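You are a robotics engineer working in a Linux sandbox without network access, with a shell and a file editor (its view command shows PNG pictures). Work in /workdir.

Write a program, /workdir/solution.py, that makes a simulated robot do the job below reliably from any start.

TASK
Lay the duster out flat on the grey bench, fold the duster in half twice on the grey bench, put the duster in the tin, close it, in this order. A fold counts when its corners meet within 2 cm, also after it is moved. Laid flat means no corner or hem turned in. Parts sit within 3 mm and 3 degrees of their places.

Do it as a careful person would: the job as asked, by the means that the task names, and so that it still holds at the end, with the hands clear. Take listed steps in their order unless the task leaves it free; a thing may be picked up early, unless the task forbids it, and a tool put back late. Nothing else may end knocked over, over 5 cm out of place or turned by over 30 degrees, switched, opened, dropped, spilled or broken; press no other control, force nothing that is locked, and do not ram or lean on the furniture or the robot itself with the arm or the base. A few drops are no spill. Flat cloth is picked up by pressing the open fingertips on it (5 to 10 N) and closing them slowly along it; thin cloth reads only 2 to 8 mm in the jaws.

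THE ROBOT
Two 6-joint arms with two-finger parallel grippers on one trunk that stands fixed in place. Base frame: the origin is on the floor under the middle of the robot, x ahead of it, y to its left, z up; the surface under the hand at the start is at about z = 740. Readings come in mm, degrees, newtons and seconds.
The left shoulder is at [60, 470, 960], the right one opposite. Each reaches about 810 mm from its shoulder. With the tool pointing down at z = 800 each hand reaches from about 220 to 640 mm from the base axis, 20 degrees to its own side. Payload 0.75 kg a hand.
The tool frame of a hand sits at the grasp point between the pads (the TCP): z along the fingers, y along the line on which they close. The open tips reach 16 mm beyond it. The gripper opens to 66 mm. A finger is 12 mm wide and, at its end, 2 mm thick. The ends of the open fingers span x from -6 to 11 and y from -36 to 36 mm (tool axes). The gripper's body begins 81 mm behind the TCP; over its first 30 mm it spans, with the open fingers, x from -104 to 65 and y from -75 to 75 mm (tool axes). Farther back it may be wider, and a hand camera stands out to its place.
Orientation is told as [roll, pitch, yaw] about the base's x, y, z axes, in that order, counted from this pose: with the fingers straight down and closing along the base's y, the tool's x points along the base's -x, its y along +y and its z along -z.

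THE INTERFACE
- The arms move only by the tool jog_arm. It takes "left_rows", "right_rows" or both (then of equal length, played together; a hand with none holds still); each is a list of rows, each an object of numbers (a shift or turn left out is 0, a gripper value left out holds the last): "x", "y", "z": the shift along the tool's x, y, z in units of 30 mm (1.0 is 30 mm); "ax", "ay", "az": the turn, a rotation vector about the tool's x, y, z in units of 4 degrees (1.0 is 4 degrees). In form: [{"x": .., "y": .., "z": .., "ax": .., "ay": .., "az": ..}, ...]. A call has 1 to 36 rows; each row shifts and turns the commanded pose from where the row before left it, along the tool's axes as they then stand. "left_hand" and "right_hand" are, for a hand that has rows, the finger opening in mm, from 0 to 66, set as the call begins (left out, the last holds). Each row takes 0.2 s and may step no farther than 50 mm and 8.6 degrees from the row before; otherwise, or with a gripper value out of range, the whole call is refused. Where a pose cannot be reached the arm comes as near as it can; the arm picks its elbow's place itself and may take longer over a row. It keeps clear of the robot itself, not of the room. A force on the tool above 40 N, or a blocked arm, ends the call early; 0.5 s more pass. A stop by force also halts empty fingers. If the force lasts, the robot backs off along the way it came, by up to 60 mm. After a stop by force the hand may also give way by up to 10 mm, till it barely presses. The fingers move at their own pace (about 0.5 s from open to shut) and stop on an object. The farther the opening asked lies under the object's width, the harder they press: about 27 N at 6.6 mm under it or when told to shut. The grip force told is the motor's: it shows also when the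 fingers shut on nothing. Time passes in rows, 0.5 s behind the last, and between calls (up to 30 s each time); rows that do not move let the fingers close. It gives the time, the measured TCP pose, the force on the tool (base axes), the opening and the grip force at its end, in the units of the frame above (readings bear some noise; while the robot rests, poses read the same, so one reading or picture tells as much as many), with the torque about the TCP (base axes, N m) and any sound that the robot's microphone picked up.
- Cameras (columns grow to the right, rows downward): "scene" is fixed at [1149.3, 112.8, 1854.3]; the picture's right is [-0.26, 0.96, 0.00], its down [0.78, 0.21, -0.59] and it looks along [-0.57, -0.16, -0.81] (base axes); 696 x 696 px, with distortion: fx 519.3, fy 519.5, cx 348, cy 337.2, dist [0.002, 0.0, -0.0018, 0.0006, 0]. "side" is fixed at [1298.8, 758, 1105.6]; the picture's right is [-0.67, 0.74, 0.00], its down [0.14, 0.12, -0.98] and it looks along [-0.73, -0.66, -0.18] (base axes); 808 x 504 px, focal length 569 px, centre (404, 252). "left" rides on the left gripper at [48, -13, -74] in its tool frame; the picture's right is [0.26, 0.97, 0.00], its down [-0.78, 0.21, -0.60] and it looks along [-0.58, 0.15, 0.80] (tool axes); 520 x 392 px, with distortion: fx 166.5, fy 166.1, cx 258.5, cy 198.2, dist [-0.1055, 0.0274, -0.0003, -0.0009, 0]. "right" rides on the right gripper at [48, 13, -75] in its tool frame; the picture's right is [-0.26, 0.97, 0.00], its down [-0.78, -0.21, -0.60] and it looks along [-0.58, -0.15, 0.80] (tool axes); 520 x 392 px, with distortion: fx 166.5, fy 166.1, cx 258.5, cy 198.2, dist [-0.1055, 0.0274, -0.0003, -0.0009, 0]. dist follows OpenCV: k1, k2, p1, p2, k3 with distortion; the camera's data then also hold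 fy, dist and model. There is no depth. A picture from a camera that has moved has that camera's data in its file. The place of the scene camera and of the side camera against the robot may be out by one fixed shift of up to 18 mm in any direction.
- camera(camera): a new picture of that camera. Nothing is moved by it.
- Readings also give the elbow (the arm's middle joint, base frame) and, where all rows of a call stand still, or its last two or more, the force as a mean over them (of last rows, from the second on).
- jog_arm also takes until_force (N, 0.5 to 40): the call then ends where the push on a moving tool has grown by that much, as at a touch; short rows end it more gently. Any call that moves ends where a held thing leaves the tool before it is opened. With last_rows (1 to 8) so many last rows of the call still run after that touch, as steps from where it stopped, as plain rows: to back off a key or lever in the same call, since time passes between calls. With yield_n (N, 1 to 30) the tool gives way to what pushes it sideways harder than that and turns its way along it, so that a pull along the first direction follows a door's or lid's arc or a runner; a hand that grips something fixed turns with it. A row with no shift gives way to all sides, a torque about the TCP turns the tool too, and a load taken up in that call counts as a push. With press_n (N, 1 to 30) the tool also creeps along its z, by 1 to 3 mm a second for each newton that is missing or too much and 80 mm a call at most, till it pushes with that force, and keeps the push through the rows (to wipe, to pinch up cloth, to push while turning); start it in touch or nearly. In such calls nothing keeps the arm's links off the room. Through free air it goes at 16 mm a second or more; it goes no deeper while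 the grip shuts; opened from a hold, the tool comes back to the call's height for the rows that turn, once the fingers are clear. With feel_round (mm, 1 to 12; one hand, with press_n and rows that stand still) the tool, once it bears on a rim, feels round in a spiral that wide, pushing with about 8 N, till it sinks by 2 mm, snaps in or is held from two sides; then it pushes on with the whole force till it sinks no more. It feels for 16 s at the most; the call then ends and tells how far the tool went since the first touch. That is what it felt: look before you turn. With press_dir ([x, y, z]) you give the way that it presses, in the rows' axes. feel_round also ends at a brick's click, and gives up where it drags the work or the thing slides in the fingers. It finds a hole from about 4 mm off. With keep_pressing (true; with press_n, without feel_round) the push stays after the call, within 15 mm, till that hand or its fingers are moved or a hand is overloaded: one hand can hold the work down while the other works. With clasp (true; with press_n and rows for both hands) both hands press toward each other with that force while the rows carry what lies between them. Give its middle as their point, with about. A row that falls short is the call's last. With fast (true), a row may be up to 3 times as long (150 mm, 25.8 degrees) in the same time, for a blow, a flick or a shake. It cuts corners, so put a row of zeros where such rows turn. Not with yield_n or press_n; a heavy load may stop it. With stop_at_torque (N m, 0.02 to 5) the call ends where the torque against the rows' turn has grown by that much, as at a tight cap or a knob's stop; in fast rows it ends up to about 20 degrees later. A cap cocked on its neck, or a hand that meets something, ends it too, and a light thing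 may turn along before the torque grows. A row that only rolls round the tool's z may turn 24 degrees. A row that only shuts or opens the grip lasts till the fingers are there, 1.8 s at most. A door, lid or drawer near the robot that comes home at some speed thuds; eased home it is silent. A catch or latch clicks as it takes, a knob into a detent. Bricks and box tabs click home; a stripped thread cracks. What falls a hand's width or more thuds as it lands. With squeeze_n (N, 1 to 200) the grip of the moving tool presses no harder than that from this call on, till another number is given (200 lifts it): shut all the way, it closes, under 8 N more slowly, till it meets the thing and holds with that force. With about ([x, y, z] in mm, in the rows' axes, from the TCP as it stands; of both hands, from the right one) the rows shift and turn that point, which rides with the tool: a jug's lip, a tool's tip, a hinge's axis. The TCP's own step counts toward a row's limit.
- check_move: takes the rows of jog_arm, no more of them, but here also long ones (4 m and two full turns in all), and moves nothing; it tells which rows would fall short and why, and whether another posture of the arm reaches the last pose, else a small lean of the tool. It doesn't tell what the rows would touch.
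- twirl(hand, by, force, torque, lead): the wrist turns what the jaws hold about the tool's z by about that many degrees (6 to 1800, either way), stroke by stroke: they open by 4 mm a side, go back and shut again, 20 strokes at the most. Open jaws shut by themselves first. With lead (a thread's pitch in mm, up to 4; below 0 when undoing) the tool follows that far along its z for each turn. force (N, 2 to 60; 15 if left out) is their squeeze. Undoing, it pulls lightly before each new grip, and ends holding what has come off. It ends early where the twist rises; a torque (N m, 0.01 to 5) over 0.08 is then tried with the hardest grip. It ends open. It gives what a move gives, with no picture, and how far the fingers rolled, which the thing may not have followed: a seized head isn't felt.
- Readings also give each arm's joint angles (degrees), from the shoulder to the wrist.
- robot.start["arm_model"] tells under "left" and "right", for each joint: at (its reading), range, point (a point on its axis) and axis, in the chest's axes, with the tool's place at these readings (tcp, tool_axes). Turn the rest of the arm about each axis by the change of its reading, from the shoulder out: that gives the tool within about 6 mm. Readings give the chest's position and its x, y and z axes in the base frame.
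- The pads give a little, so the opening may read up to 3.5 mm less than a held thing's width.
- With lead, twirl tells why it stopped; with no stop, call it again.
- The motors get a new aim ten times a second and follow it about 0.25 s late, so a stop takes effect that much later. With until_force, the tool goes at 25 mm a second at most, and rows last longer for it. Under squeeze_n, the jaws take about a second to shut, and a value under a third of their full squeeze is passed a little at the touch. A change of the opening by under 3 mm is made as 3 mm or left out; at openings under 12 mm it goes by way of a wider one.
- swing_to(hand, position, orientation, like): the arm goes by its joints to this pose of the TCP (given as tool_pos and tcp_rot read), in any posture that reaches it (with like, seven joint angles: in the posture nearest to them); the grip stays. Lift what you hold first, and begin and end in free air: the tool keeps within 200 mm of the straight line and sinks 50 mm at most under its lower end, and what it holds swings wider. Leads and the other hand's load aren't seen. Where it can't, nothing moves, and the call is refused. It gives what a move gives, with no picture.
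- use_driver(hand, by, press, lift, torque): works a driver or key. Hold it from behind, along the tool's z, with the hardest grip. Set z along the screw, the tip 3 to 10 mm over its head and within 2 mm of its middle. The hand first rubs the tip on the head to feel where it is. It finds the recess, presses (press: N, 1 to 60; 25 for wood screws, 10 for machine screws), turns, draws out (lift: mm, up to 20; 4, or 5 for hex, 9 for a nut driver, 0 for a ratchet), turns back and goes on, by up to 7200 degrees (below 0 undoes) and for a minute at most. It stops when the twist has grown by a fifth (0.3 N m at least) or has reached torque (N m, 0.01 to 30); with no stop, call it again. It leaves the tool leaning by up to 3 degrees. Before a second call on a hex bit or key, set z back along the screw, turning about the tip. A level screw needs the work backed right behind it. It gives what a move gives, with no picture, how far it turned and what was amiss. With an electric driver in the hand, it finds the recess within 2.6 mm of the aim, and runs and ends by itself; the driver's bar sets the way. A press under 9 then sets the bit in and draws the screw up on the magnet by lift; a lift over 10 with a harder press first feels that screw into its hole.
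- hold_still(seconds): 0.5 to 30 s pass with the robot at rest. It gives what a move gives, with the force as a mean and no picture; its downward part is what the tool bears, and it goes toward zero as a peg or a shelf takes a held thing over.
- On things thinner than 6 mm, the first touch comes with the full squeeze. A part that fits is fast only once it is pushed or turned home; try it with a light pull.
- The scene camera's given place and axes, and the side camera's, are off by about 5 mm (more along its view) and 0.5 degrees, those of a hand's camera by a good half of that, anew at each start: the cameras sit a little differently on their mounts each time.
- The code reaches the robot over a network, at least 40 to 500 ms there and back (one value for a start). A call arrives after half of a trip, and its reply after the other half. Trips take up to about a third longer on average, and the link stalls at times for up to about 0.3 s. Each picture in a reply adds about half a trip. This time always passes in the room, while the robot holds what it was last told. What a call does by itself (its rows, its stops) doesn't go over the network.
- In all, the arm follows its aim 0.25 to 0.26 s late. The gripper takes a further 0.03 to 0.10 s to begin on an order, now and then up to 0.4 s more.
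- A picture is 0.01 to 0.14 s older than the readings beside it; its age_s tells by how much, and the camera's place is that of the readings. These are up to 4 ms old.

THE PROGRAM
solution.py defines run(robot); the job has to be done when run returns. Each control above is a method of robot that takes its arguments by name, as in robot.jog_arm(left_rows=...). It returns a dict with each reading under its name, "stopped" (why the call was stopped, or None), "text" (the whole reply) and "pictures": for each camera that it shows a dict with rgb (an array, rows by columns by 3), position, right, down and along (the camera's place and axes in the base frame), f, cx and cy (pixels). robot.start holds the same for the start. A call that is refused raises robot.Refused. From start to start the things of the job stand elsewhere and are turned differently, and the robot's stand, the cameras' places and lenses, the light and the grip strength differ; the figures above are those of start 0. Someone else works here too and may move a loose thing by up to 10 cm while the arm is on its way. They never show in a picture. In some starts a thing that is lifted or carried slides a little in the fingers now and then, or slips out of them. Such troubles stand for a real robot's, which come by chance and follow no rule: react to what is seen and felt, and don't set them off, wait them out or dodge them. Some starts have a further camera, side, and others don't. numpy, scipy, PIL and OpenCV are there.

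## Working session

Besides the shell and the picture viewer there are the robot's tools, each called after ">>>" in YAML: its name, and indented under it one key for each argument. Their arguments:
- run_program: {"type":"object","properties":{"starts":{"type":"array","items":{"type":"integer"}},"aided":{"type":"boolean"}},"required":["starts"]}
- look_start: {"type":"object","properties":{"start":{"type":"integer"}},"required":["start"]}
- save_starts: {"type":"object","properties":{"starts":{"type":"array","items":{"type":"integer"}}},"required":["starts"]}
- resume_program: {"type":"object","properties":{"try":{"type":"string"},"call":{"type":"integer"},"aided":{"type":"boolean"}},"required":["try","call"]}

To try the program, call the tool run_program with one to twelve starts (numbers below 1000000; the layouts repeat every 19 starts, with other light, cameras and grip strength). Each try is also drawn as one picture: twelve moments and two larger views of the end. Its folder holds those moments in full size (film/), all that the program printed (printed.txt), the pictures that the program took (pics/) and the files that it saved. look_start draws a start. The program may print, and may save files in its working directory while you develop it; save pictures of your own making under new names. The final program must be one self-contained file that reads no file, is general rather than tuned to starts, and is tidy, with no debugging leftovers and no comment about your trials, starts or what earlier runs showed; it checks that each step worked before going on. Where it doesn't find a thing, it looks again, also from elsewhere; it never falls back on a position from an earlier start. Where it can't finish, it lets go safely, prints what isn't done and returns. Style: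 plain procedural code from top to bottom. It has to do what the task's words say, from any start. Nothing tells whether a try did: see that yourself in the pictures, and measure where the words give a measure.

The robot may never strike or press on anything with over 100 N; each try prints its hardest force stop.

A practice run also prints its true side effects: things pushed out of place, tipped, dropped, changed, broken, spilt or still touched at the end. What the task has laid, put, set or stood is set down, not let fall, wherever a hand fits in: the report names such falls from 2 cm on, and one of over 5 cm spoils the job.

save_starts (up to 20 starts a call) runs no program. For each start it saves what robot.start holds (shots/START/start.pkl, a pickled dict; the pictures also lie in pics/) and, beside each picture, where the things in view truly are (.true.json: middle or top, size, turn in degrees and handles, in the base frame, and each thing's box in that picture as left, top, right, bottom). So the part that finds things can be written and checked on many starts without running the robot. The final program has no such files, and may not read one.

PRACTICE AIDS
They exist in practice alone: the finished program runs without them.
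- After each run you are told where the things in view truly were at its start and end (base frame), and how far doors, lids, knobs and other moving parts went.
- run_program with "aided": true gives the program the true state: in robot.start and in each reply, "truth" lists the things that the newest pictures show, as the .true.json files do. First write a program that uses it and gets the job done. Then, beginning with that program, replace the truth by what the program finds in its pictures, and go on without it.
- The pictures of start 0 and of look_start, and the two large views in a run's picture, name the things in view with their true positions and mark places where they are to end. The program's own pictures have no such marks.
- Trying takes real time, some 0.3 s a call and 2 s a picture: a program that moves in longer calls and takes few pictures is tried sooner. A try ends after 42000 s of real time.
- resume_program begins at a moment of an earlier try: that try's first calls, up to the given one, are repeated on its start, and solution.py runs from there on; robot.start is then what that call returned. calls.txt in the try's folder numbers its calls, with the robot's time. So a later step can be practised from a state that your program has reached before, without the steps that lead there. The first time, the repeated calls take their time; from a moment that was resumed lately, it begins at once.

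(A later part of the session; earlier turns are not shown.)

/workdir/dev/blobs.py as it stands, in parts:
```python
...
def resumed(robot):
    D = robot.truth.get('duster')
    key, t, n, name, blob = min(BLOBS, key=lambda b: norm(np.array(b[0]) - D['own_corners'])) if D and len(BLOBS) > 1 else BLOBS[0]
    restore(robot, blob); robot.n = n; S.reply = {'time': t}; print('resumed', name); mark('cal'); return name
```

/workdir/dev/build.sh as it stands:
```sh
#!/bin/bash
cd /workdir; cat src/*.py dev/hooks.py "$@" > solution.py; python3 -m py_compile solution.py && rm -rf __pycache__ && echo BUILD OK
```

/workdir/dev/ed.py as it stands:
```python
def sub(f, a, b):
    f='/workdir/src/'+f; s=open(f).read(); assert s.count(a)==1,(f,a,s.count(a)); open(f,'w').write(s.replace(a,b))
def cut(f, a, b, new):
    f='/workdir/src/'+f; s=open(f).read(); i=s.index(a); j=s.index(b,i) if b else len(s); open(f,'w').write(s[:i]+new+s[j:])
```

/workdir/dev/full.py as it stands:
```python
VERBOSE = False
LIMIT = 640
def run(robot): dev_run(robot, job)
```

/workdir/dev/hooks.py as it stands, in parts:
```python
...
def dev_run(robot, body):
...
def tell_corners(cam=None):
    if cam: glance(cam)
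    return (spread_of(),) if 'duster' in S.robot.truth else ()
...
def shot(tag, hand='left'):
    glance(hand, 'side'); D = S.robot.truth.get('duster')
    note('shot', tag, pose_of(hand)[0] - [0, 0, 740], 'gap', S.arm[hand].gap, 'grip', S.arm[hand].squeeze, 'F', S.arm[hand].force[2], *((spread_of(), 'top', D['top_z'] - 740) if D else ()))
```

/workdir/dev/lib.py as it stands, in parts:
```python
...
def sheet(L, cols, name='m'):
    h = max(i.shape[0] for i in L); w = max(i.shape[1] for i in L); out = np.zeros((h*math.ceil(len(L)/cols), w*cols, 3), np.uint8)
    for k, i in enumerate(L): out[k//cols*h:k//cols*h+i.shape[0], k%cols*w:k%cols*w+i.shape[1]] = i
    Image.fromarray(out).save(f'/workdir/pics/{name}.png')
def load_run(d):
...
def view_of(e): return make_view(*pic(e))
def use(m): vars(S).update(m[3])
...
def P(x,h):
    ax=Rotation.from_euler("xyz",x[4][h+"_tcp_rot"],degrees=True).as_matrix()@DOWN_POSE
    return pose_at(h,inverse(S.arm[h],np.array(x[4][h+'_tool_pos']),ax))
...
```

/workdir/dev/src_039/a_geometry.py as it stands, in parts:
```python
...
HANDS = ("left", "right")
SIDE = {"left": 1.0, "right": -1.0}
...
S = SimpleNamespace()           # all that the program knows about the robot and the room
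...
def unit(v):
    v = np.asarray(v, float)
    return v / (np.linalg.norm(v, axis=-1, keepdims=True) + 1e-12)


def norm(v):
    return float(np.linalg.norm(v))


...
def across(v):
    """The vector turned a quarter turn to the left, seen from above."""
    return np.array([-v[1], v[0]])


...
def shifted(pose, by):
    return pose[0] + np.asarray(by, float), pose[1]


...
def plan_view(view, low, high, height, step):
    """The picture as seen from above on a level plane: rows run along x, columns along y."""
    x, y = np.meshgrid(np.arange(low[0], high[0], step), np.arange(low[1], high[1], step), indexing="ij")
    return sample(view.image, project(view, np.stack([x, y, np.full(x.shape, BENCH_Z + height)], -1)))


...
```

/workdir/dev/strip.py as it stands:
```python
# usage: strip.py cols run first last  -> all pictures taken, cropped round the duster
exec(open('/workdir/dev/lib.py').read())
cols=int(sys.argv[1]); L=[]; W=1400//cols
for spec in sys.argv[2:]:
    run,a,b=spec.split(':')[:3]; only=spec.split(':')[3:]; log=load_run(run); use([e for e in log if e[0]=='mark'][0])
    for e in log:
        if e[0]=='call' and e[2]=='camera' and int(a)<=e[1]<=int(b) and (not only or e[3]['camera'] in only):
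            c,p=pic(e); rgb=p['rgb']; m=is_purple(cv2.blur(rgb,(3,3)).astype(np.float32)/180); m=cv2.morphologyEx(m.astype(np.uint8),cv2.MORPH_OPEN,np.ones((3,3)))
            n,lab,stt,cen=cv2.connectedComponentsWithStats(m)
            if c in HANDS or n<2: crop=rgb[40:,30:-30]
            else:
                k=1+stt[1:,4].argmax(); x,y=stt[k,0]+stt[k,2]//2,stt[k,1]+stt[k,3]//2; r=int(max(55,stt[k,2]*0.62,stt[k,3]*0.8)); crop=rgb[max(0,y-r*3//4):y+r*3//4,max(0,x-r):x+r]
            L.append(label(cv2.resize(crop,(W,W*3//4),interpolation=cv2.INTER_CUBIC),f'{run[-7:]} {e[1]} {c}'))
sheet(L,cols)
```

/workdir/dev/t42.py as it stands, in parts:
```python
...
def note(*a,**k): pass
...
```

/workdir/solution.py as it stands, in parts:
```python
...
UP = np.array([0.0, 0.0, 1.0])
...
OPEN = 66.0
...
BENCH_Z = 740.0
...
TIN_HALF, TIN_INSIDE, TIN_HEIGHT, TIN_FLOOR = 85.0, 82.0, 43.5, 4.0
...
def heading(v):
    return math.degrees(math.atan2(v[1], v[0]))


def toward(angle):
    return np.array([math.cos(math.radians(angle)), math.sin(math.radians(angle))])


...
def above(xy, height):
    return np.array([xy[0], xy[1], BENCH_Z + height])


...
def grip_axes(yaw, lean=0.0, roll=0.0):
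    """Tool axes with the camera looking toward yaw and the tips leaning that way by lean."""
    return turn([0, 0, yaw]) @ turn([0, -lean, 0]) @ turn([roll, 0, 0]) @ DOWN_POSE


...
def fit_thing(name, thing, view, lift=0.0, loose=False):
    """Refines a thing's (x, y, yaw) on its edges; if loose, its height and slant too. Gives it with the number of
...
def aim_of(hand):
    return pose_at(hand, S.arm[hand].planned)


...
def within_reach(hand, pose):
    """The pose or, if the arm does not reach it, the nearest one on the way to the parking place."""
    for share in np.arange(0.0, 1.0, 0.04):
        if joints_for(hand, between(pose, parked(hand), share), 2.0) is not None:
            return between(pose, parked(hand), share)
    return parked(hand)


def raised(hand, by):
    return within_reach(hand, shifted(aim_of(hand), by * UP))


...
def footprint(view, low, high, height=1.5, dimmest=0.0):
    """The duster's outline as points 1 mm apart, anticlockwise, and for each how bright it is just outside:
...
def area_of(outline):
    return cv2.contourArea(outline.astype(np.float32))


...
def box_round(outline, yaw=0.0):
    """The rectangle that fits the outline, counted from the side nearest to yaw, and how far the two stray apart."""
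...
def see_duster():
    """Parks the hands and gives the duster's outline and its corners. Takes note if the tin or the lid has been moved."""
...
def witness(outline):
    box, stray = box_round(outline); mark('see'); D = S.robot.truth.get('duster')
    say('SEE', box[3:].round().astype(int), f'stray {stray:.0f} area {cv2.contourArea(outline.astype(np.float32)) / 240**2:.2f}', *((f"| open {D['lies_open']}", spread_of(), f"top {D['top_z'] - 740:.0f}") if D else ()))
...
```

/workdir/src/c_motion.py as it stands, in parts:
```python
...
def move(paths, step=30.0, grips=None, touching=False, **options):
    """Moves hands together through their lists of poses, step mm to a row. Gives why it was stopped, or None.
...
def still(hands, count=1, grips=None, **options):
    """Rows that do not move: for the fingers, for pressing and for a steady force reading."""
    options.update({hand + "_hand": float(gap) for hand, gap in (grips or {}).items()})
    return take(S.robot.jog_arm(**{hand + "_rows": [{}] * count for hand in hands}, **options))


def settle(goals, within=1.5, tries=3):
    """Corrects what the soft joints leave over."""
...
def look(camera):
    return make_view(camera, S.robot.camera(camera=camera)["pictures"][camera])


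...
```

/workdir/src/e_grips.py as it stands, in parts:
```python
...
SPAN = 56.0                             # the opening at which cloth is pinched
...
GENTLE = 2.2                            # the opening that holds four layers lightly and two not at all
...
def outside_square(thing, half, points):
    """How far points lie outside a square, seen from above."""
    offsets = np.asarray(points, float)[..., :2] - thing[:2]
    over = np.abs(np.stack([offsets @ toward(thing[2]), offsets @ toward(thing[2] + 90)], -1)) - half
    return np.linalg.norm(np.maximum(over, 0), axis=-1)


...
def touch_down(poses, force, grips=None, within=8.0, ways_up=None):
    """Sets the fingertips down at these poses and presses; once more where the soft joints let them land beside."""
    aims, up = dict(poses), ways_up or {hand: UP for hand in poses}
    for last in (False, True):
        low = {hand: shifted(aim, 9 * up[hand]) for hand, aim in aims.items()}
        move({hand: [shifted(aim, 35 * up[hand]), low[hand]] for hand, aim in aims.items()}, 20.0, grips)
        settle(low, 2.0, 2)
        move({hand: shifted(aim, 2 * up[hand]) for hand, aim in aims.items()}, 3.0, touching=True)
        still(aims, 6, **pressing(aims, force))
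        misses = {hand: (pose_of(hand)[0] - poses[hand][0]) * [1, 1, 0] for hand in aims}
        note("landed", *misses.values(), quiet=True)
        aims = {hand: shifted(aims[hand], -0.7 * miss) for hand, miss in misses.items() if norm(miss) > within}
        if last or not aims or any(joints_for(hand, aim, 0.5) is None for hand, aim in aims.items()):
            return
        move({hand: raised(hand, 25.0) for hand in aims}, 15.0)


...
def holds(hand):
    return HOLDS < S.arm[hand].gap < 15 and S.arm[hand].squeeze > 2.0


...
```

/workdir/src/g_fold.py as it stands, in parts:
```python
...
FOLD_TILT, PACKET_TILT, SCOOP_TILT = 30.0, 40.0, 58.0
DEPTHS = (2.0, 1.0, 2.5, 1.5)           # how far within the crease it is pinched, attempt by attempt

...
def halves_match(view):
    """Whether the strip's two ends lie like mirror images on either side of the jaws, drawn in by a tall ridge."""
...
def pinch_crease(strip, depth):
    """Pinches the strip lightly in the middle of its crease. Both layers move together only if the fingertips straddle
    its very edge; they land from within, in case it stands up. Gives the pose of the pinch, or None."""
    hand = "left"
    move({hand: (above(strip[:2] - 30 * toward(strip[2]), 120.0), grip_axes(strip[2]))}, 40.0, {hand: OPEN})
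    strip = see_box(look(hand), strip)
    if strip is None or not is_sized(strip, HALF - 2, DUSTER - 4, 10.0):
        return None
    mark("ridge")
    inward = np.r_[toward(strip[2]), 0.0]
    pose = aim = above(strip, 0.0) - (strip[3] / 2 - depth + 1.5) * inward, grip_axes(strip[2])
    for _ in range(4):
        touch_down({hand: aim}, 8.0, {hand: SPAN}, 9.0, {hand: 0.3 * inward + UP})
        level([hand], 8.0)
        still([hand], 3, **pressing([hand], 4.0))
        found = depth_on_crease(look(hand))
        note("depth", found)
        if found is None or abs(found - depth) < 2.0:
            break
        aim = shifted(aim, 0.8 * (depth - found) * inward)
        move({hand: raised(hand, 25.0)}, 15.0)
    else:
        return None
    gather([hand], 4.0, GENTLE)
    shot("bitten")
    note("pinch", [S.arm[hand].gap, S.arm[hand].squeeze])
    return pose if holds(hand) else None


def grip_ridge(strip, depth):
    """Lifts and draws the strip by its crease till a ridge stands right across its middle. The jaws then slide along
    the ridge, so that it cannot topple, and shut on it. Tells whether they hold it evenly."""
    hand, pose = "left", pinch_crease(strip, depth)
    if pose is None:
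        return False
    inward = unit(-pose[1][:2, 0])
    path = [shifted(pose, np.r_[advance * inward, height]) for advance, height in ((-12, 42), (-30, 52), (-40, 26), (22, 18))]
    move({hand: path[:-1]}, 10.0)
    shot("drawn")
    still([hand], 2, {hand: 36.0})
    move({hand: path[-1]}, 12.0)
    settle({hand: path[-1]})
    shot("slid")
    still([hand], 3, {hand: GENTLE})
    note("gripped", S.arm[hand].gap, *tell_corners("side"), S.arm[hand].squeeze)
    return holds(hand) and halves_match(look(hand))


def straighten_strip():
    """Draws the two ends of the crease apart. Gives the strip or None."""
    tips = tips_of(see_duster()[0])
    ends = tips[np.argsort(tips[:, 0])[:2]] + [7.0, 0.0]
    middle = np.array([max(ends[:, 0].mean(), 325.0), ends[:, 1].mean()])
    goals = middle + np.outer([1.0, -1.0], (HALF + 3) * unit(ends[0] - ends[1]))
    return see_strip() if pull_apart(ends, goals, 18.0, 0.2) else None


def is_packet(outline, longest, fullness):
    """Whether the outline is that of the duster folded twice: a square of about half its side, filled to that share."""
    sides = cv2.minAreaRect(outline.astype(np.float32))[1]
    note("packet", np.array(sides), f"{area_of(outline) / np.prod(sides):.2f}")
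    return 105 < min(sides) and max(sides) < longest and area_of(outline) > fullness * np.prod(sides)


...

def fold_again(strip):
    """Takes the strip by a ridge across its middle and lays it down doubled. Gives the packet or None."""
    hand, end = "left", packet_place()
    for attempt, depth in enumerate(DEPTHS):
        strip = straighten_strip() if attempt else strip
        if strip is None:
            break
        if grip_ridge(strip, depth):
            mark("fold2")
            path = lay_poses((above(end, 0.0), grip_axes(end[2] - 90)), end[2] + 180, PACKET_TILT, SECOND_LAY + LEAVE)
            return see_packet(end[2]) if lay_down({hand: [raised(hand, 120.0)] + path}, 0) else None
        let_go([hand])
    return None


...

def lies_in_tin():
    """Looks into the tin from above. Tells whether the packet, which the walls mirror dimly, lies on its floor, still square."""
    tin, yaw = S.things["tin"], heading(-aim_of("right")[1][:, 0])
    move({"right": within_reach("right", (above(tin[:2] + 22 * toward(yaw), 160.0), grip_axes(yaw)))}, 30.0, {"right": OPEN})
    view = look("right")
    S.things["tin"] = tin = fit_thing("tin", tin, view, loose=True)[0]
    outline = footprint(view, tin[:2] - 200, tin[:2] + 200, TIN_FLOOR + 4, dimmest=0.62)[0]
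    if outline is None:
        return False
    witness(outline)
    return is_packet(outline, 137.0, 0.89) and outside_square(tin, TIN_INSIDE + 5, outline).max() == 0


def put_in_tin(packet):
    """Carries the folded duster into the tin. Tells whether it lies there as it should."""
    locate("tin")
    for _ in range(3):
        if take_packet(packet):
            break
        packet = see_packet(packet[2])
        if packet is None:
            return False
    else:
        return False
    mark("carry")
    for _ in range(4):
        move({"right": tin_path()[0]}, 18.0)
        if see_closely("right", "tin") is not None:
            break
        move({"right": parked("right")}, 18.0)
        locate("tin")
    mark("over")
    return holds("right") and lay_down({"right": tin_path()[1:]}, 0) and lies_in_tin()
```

View /workdir/pics/m.png

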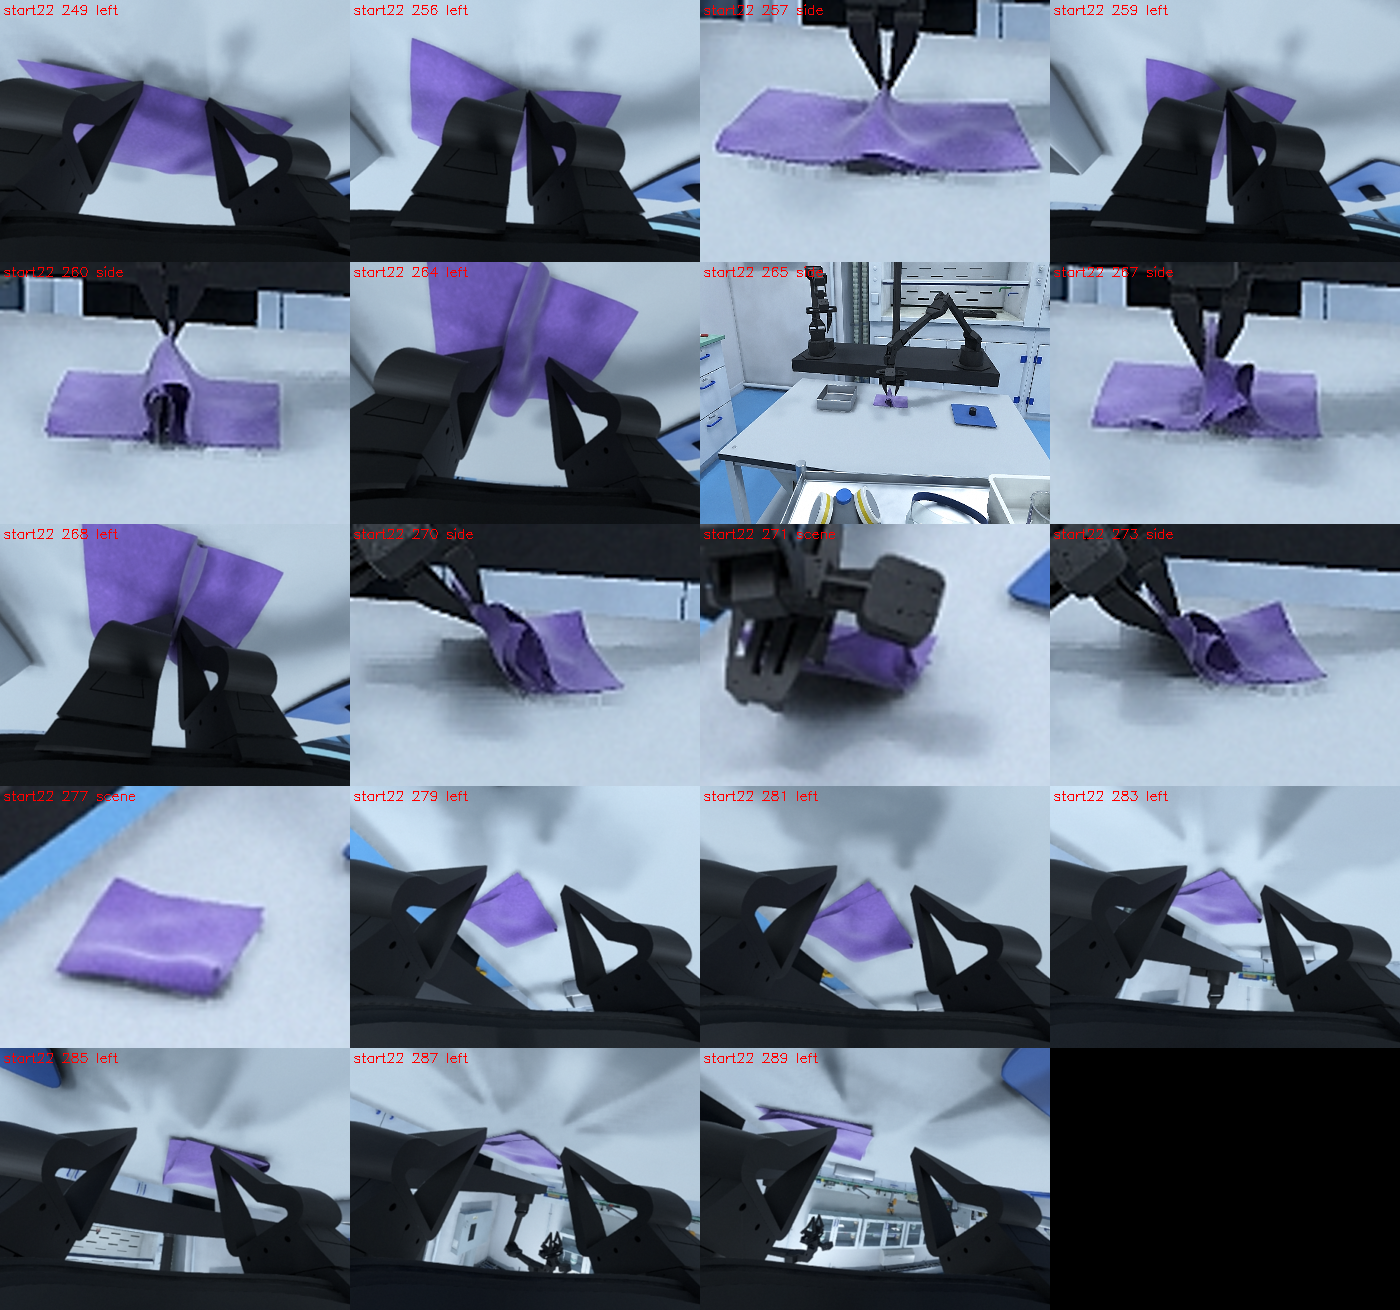

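```bash
cd /workdir; python3 - <<'E'
exec(open('/workdir/dev/ed.py').read())
cut('g_fold.py','def grip_ridge(','def straighten_strip(','''def grip_ridge(strip, depth):
    """Lifts and draws the strip by its crease till a ridge stands right across its middle. The jaws then slide along
    the ridge, so that it cannot topple, crease its far end and shut on its middle. Tells whether they hold it evenly."""
    hand, pose = "left", pinch_crease(strip, depth)
    if pose is None:
        return False
    inward = unit(-pose[1][:2, 0])
    path = [shifted(pose, np.r_[advance * inward, height]) for advance, height in RIDGE]
    move({hand: path[:-2]}, 10.0)
    shot("drawn")
    for station, hold in zip(path[-2:], (0.0, GENTLE)):
        still([hand], 2, {hand: 36.0})
        move({hand: station}, 12.0)
        settle({hand: station})
        shot("slid")
        still([hand], 3, {hand: hold})
        shot("nipped")
    note("gripped", S.arm[hand].gap, *tell_corners(), S.arm[hand].squeeze)
    return holds(hand) and halves_match(look(hand))


''')
sub('g_fold.py','''DEPTHS = (''','''RIDGE = ((-12, 42), (-30, 52), (-40, 26), (64, 16), (22, 18))   # advance and height, from the pinch on the crease
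DEPTHS = (''')
E
cat > dev/x1.py <<'E'
VERBOSE = True
LIMIT = 1e9
DEPTHS = (2.0,)
def body(robot):
    resumed(robot)
    for h in HANDS: S.arm[h].squeeze = 0
    packet = fold_again(np.array([399.7, 41.4, 2.4, 120.9, 240.3]))
def run(robot): dev_run(robot, body)
E
dev/build.sh dev/blobs.py dev/x1.py
```

```text
BUILD OK
```

>>> resume_program:
  try: "039_start22"
  call: 236
  aided: true

```text
start 22: the program ran to its end; ended at 369 s after 51 calls; force stops 0; side effects: none; picture: runs/047_start22/film.png
truly, at the start (base frame, mm): duster middle [409.0, 22.0, 753.0], its own corners [[375.0, 162.0, 746.0], [395.0, 51.0, 741.0], [488.0, -77.0, 741.0], [512.0, 35.0, 742.0]], 43% lying open; grey bench top [530.0, 60.0, 740.0], turned -90.0 degrees; box top [430.0, -221.0, 744.0], turned 4.0 degrees; tin middle [430.0, -221.0, 762.0], turned 4.0 degrees; blue lid middle [444.0, 279.0, 757.0], turned 154.0 degrees
truly, at the end (base frame, mm): duster middle [298.0, 175.0, 744.0], its own corners [[345.0, 245.0, 745.0], [334.0, 245.0, 741.0], [341.0, 233.0, 741.0], [345.0, 240.0, 745.0]], 27% lying open; grey bench top [530.0, 60.0, 740.0], turned -90.0 degrees; box top [430.0, -221.0, 744.0], turned 4.0 degrees; tin middle [430.0, -221.0, 762.0], turned 4.0 degrees; blue lid middle [440.0, 432.0, 757.0], turned -179.0 degrees
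resumed 039_start22:236
[248 327s] depth 3.3
[256 334s] shot bitten [338.5  39.4   8.6] gap 2.4 grip 16.8 F -3.1 [  4   5 232 233 237 238] top 29.0
[256 334s] pinch [2.4, 16.8]
[259 337s] shot drawn [302.7  35.8  31.3] gap 2.4 grip 16.1 F 1.2 [  4   5 168 169 173 174] top 52.0
[266 344s] shot slid [403.   44.5  13.7] gap 35.6 grip 0.0 F -2.5 [  5   6 168 170 174 176] top 48.0
[269 345s] shot nipped [404.2  42.9  15.2] gap 3.2 grip 33.3 F -0.3 [  2   5 157 158 161 162] top 48.0
[274 349s] shot slid [362.5  39.7  18.7] gap 36.2 grip 0.0 F -2.4 [  2   3 158 159 161 162] top 48.0
[277 351s] shot nipped [361.6  39.5  18.1] gap 3.6 grip 9.8 F -0.5 [  2   3 160 160 161 161] top 48.0
[277 351s] gripped 3.6 [  2   3 160 160 161 161] 9.8
[278 351s] uneven [-2.2  4.5] [161.5 161.5]
[287 368s] SEE [125 119] stray 20 area 0.26 | open 0.27 [ 5  9 12 13 13 14] top 24
[287 368s] packet [137.3 142.1] 0.78
wall 350
```

```bash
cd /workdir; python3 dev/strip.py 4 047_start22:240:330
```

```text
(no output)
```

View /workdir/pics/m.png

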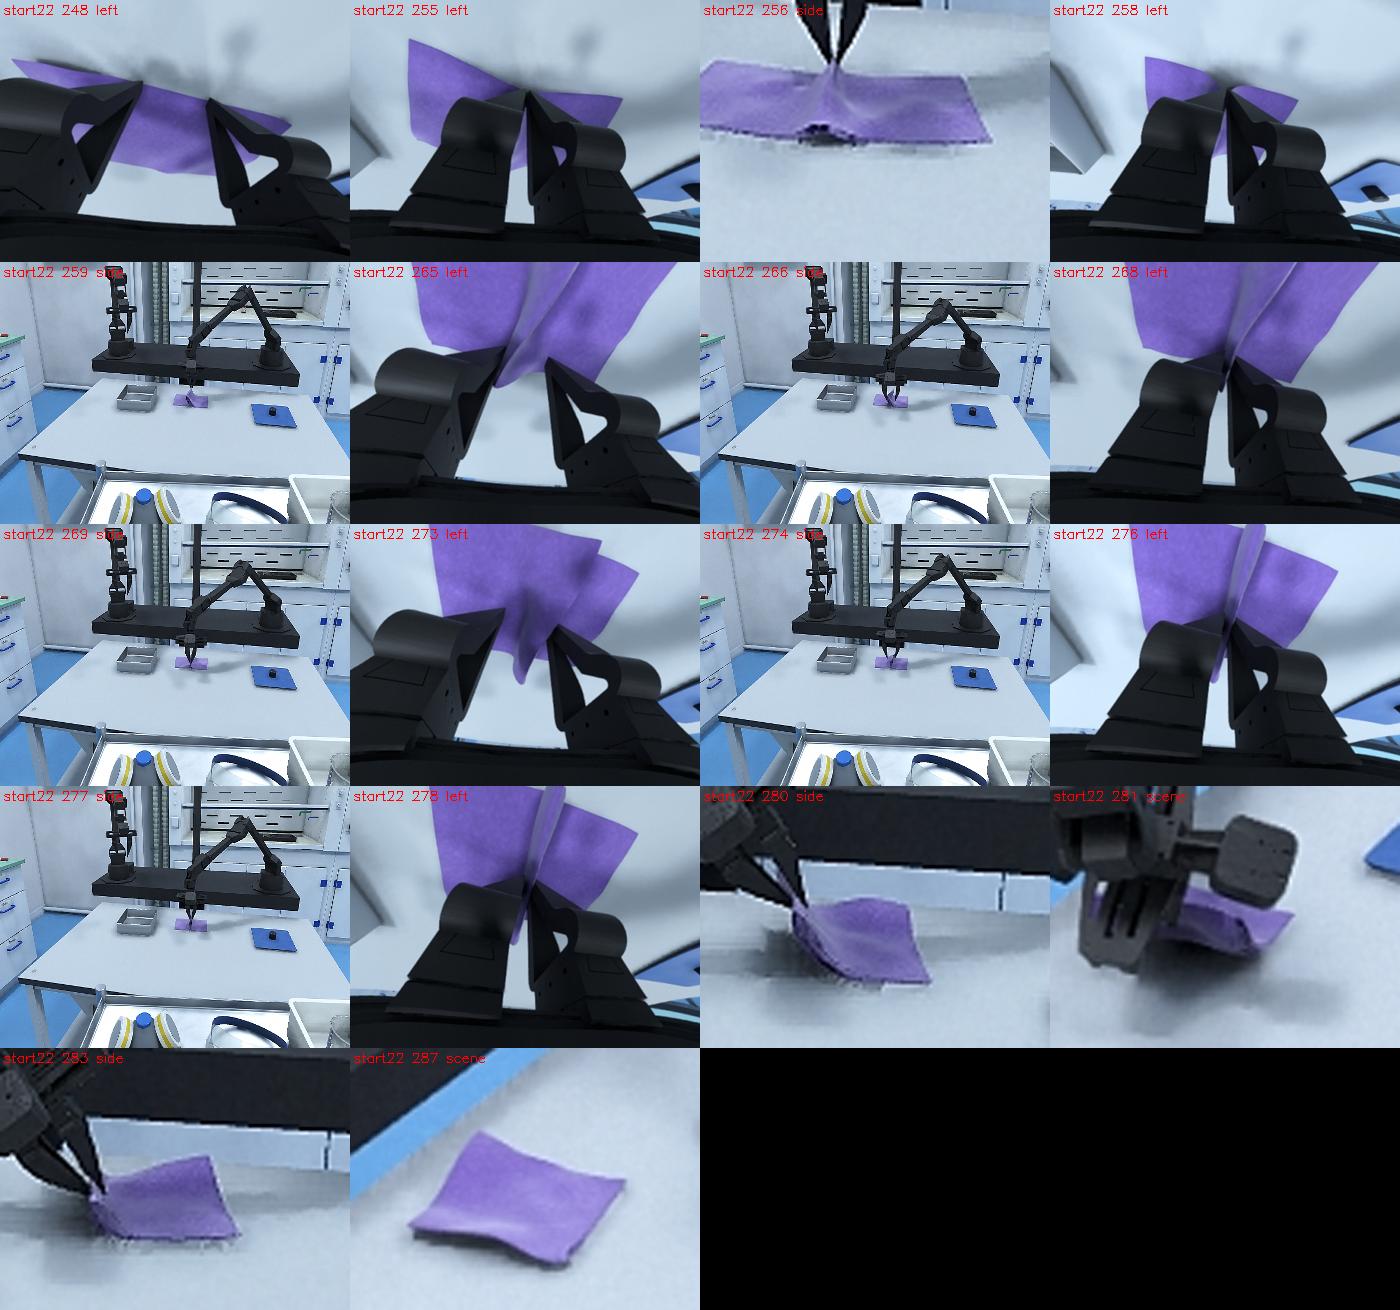

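```bash
cd /workdir; cat > dev/t43.py <<'E'
exec(open('/workdir/dev/lib.py').read())
log=load_run('046_start22'); use([e for e in log if e[0]=='mark'][0]); L=[]
for n in (279,281,283,285):
    e=[e for e in log if e[0]=='call' and e[1]==n][0]; v=view_of(e)
    pl=plan_view(v,np.array([225.,95.]),np.array([385.,275.]),3.0,0.33)
    L.append(np.clip((pl*300),0,255).astype(np.uint8))
sheet(L,2)
E
python3 dev/t43.py
```

```text
(no output)
```

View /workdir/pics/m.png

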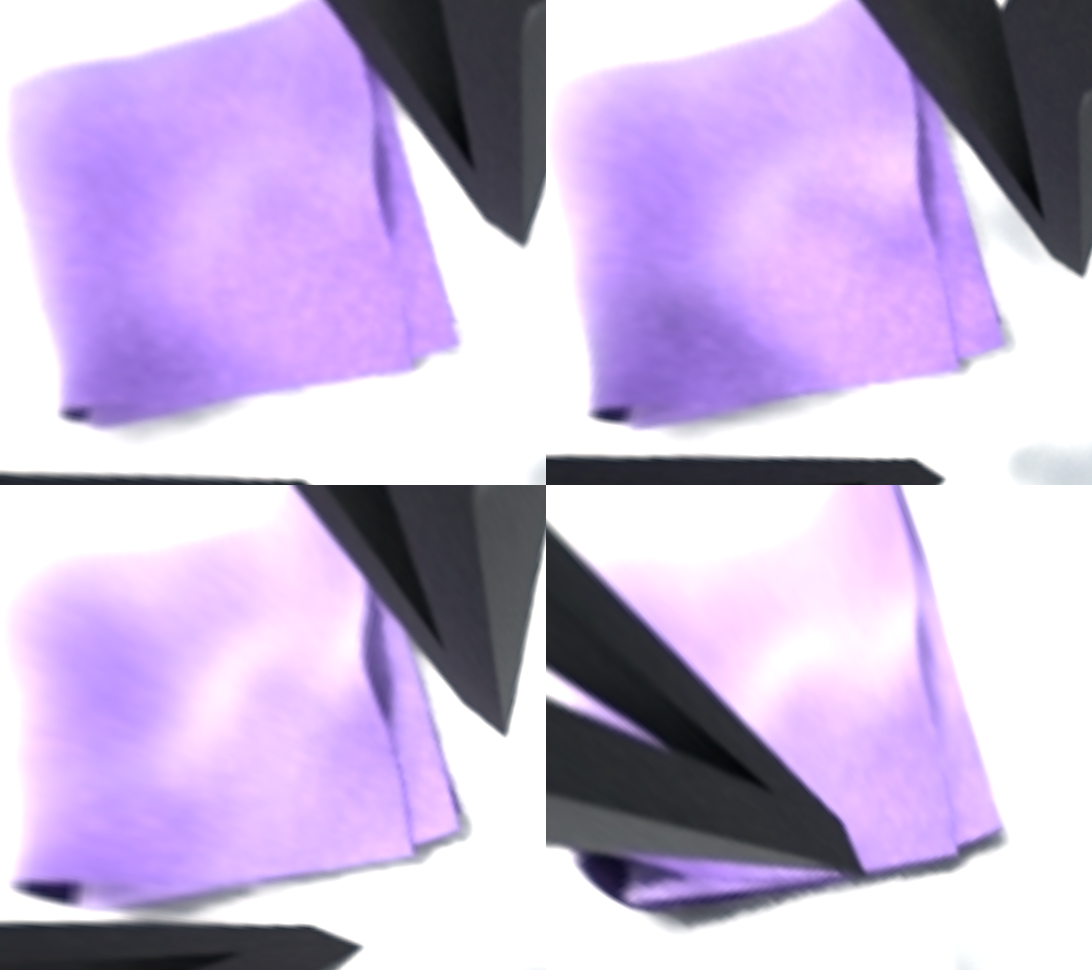

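```bash
cd /workdir; cat > dev/t44.py <<'E'
exec(open('/workdir/dev/lib.py').read())
rows=[]
for d in sorted(glob.glob(f'/workdir/runs/{sys.argv[1]}*')):
    log=load_run(d.split('/')[-1]); use([e for e in log if e[0]=='mark'][0]); calls={e[1]:e for e in log if e[0]=='call'}; prev=-99
    for e in log:
        if e[0]=='note' and e[2][0]=='landed':
            c=calls[e[1]]; hs=[h for h in HANDS if h+'_rows' in c[3]]
            if len(hs)!=len(e[2])-1: continue
            order=hs
            first=e[1]-prev>8; prev=e[1]
            for h,m in zip(order,e[2][1:]):
                p,ax=P(c,h); r=unit(p[:2]-S.arm[h].points[1][:2])
                rows.append((first,c[3]['press_n'],c[4][h+'_finger_gap']>20,len(hs),m[:2]@r,SIDE[h]*m[:2]@across(r),norm(m)))
R=np.array(rows,float)
for first in (1,0):
  for f in sorted(set(R[:,1])):
    for n in (1,2):
        s=R[(R[:,0]==first)&(R[:,1]==f)&(R[:,3]==n)]
        if len(s): print(first,f,n,len(s),'radial',s[:,4].mean().round(1),s[:,4].std().round(1),'tang',s[:,5].mean().round(1),s[:,5].std().round(1),'norm pct',np.percentile(s[:,6],[25,50,75,90]))
E
python3 dev/t44.py 039
```

```text
1 4.0 1 3 radial 0.5 0.5 tang -0.3 0.3 norm pct [0.6 0.8 0.9 1. ]
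1 4.0 2 168 radial 5.3 2.5 tang -1.2 2.0 norm pct [4.4 6.1 7.5 8.7]
1 8.0 1 12 radial 2.9 2.3 tang 0.0 1.5 norm pct [2.1 3.4 4.6 6. ]
1 8.0 2 116 radial 1.6 3.4 tang 2.6 3.0 norm pct [2.1 4.  6.3 8.7]
1 9.0 1 23 radial 2.0 1.0 tang 0.7 1.1 norm pct [1.8 2.3 2.9 3.5]
1 9.0 2 24 radial 3.4 2.8 tang -0.1 0.9 norm pct [1.5 2.3 5.8 7.6]
0 2.0 1 3 radial 3.1 0.9 tang 0.9 1.4 norm pct [3.2 3.9 4.  4.1]
0 4.0 1 26 radial -1.6 1.6 tang -0.9 1.4 norm pct [1.6 2.5 3.3 3.8]
0 4.0 2 2 radial -1.8 0.8 tang -0.5 0.1 norm pct [1.4 1.8 2.2 2.5]
0 8.0 1 27 radial -1.5 2.8 tang -0.6 1.3 norm pct [1.4 2.1 3.5 5.8]
0 8.0 2 6 radial 0.5 1.7 tang -1.4 2.1 norm pct [1.3 2.2 4.2 4.6]
0 9.0 1 4 radial -3.5 1.1 tang 0.2 0.9 norm pct [3.3 4.  4.3 4.5]
0 9.0 2 2 radial -2.0 0.7 tang -0.5 0.1 norm pct [1.7 2.  2.4 2.6]
```

```bash
cd /workdir; python3 - <<'E'
exec(open('/workdir/dev/ed.py').read())
sub('e_grips.py','''    """Sets the fingertips down at these poses and presses; once more where the soft joints let them land beside."""
    aims, up = dict(poses), ways_up or {hand: UP for hand in poses}
''','''    """Sets the fingertips down at these poses and presses. The soft joints let them land a little too far from the
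    shoulder, which is allowed for; where they still land beside, they are set down once more."""
    aims = {hand: shifted(pose, -3.0 * unit((pose[0] - S.arm[hand].points[1]) * [1, 1, 0])) for hand, pose in poses.items()}
    up = ways_up or {hand: UP for hand in poses}
''')
sub('g_fold.py','(strip[3] / 2 - depth + 1.5) * inward','(strip[3] / 2 - depth) * inward')
sub('g_fold.py','touch_down({hand: aim}, 8.0, {hand: SPAN}, 9.0,','touch_down({hand: aim}, 8.0, {hand: SPAN}, 5.0,')
cut('g_fold.py','def is_packet(','def fold_again(','''def look_down(hand, xy, yaw):
    """A picture from the hand's camera, taken from straight over xy."""
    pose = within_reach(hand, (above(xy + 22 * toward(yaw), 160.0), grip_axes(yaw)))
    move({hand: [raised(hand, max(0.0, BENCH_Z + 100 - aim_of(hand)[0][2])), pose]}, 35.0, {hand: OPEN})
    return look(hand)


def is_packet(outline):
    """Whether the outline, seen from above, is that of the duster folded twice: a full square of half its side."""
    sides = cv2.minAreaRect(outline.astype(np.float32))[1]
    note("packet", np.array(sides), f"{area_of(outline) / np.prod(sides):.2f}")
    return 112 < min(sides) and max(sides) < 139 and area_of(outline) > 0.87 * np.prod(sides)


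def see_packet(into):
    """The rectangle of the duster folded twice, or None where it does not lie so."""
    middle = see_duster()[0].mean(0)
    outline = footprint(look_down("left", middle, into - 90), middle - 200, middle + 200, 3.0)[0]
    return box_round(outline, into)[0] if outline is not None and is_packet(outline) else None


''')
cut('g_fold.py','def lies_in_tin(','def put_in_tin(','''def lies_in_tin():
    """Looks into the tin from above. Tells whether the packet, which the walls mirror dimly, lies on its floor, still square."""
    view = look_down("right", S.things["tin"][:2], heading(-aim_of("right")[1][:, 0]))
    S.things["tin"] = tin = fit_thing("tin", S.things["tin"], view, loose=True)[0]
    outline = footprint(view, tin[:2] - 200, tin[:2] + 200, TIN_FLOOR + 4, dimmest=0.62)[0]
    if outline is None:
        return False
    witness(outline)
    return is_packet(outline) and outside_square(tin, TIN_INSIDE + 5, outline).max() == 0


''')
E
sed -i 's/^LIMIT = .*/LIMIT = 800/' dev/full.py; cat dev/smoke.py; dev/build.sh dev/full.py; python3 dev/names.py solution.py x | tail; sed -n '/^def take_packet/,/^def tin_path/p' src/g_fold.py | head -12
```

```text
# runs the whole program against a robot that follows its rows exactly and shows the pictures of an earlier try
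exec(open('/workdir/dev/lib.py').read()); exec(open('/workdir/dev/hooks.py').read().replace('job = run','job=run'))
run_,n,what=sys.argv[1],int(sys.argv[2]),sys.argv[3]
log=load_run(run_); m=[e for e in log if e[0]=='mark' and e[1]<=n][-1]; use(m)
calls=[e for e in log if e[0]=='call' and e[1]>n]
class Fake:
    n=0; truth=m[4]; Refused=KeyError; start={}
    def __init__(s):
        s.pics={}; s.gap={h:66. for h in HANDS}; s.pose={h:forward(S.arm[h],S.arm[h].q)[:2] for h in HANDS}
        for e in calls:
            if e[2]=='camera': s.pics.setdefault(e[3]['camera'],[]).append(e)
    def camera(s,camera):
        L=s.pics[camera]; e=L.pop(0) if len(L)>1 else L[0]; return {'pictures':{camera:pic(e)[1]}}
    def jog_arm(s,**k):
        s.n+=1; r={'stopped':None,'time':float(s.n)}
        for h in HANDS:
            p,a=s.pose[h]
            assert len(k.get(h+'_rows',[0]))in range(1,37)
            for row in k.get(h+'_rows',[]):
                d=np.array([row.get(c,0) for c in 'xyz'])*30; t=np.array([row.get(c,0) for c in('ax','ay','az')])*4
                f=3 if k.get('fast') else 1; assert norm(d)<=50*f and norm(t)<=8.6*f
                p,a=p+a@d,a@turn(t)
            s.pose[h]=p,a; s.gap[h]=max(k.get(h+'_hand',s.gap[h]),float(sys.argv[4]) if len(sys.argv)>4 else 2.4)
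            r.update({h+'_tool_pos':p,h+'_tcp_rot':Rotation.from_matrix(a@DOWN_POSE.T).as_euler('xyz',degrees=True),h+'_finger_gap':s.gap[h],h+'_wrist_force':[0,0,0],h+'_moment':[0.2,0.1,0],h+'_joint angles':[0]*7})
        if s.n>int(sys.argv[5]) if len(sys.argv)>5 else s.n>80: raise SystemExit('enough calls')
        return r
S.robot=Fake(); S.reply={'time':0.0}; t=time.time(); print(eval(what),S.robot.n,'calls',round(time.time()-t,1),'s')
BUILD OK
unused ['layout', 'rect_of', 'restore']
def take_packet(packet):
    """The left hand pins the packet while the right slides a finger under its folded edge and shuts.
    Tells whether the right hand holds it."""
    into, inward, pin = packet[2], toward(packet[2]), pin_pose(packet)
    edge = packet[:2] - packet[3] / 2 * inward
    move({"left": shifted(pin, 70 * UP), "right": within_reach("right", under_edge(edge - 40 * inward, 70.0, into, 45.0, into - 90))},
         40.0, {"left": 0.0, "right": OPEN})
    packet = see_box(look("right"), packet)
    if packet is None:
        return False
    edge = packet[:2] - packet[3] / 2 * toward(packet[2])
    touch_down({"left": pin}, 4.0)
```

```bash
cd /workdir; sed -i "s/h+'_wrist_force':\[0,0,0\]/h+'_grip_force':9.0,h+'_wrist_force':[0,0,0]/" dev/smoke.py; python3 dev/smoke.py 047_start22 283 "see_packet(100.0)"
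```

```text
[1 1s] SEE [125 119] stray 20 area 0.26 | open 0.36 [  2   3 160 160 161 161] top 48
Traceback (most recent call last):
  File "/workdir/dev/smoke.py", line 27, in <module>
    S.robot=Fake(); S.reply={'time':0.0}; t=time.time(); print(eval(what),S.robot.n,'calls',round(time.time()-t,1),'s')
                                                               ~~~~^^^^^^
  File "<string>", line 1, in <module>
  File "/workdir/src/g_fold.py", line 198, in see_packet
    outline = footprint(look_down("left", middle, into - 90), middle - 200, middle + 200, 3.0)[0]
                        ~~~~~~~~~^^^^^^^^^^^^^^^^^^^^^^^^^^^
  File "/workdir/src/g_fold.py", line 185, in look_down
    return look(hand)
  File "/workdir/src/c_motion.py", line 106, in look
    return make_view(camera, S.robot.camera(camera=camera)["pictures"][camera])
                             ~~~~~~~~~~~~~~^^^^^^^^^^^^^^^
  File "/workdir/dev/smoke.py", line 13, in camera
    L=s.pics[camera]; e=L.pop(0) if len(L)>1 else L[0]; return {'pictures':{camera:pic(e)[1]}}
      ~~~~~~^^^^^^^^
KeyError: 'left'
```

```bash
cd /workdir; python3 dev/smoke.py 046_start22 273 "see_packet(100.0)"; python3 dev/smoke.py 047_start22 236 "fold_again(np.array([399.7, 41.4, 2.4, 120.9, 240.3]))" 2.4 200 2>&1 | tail -20; dev/build.sh dev/full.py
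```

```text
[1 1s] SEE [120 121] stray 11 area 0.26 | open 0.34 [  5  10 158 158 168 168] top 49
[2 2s] packet [127.5 131.9] 0.89
[296.8 168.7 103.2 127.2 119.1] 2 calls 1.3 s
[19 19s] depth 3.3
[25 25s] shot bitten [343.9  37.1  30.6] gap 2.4 grip 9.0 F 0.0 [  5   5 241 242 246 247] top 19.0
[25 25s] pinch [2.4, 9.0]
[26 26s] shot drawn [293.2  41.8  14.1] gap 2.4 grip 9.0 F 0.0 [  5   5 241 242 246 247] top 19.0
[31 31s] shot slid [400.6  37.9  21.7] gap 36.0 grip 9.0 F 0.0 [  5   5 241 242 246 247] top 19.0
[32 32s] shot nipped [400.6  37.9  21.7] gap 2.4 grip 9.0 F 0.0 [  5   5 241 242 246 247] top 19.0
[34 34s] shot slid [364.   40.7  18.2] gap 36.0 grip 9.0 F 0.0 [  5   5 241 242 246 247] top 19.0
[35 35s] shot nipped [364.   40.7  18.2] gap 2.4 grip 9.0 F 0.0 [  5   5 241 242 246 247] top 19.0
[35 35s] gripped 2.4 [  5   5 241 242 246 247] 9.0
[35 35s] uneven [-2.2  4.5] [161.5 161.5]
[40 40s] SEE [125 119] stray 20 area 0.26 | open 0.52 [  5   5 241 242 246 247] top 19
[41 41s] packet [182. 146.] 0.45
None 41 calls 1.8 s
BUILD OK
```

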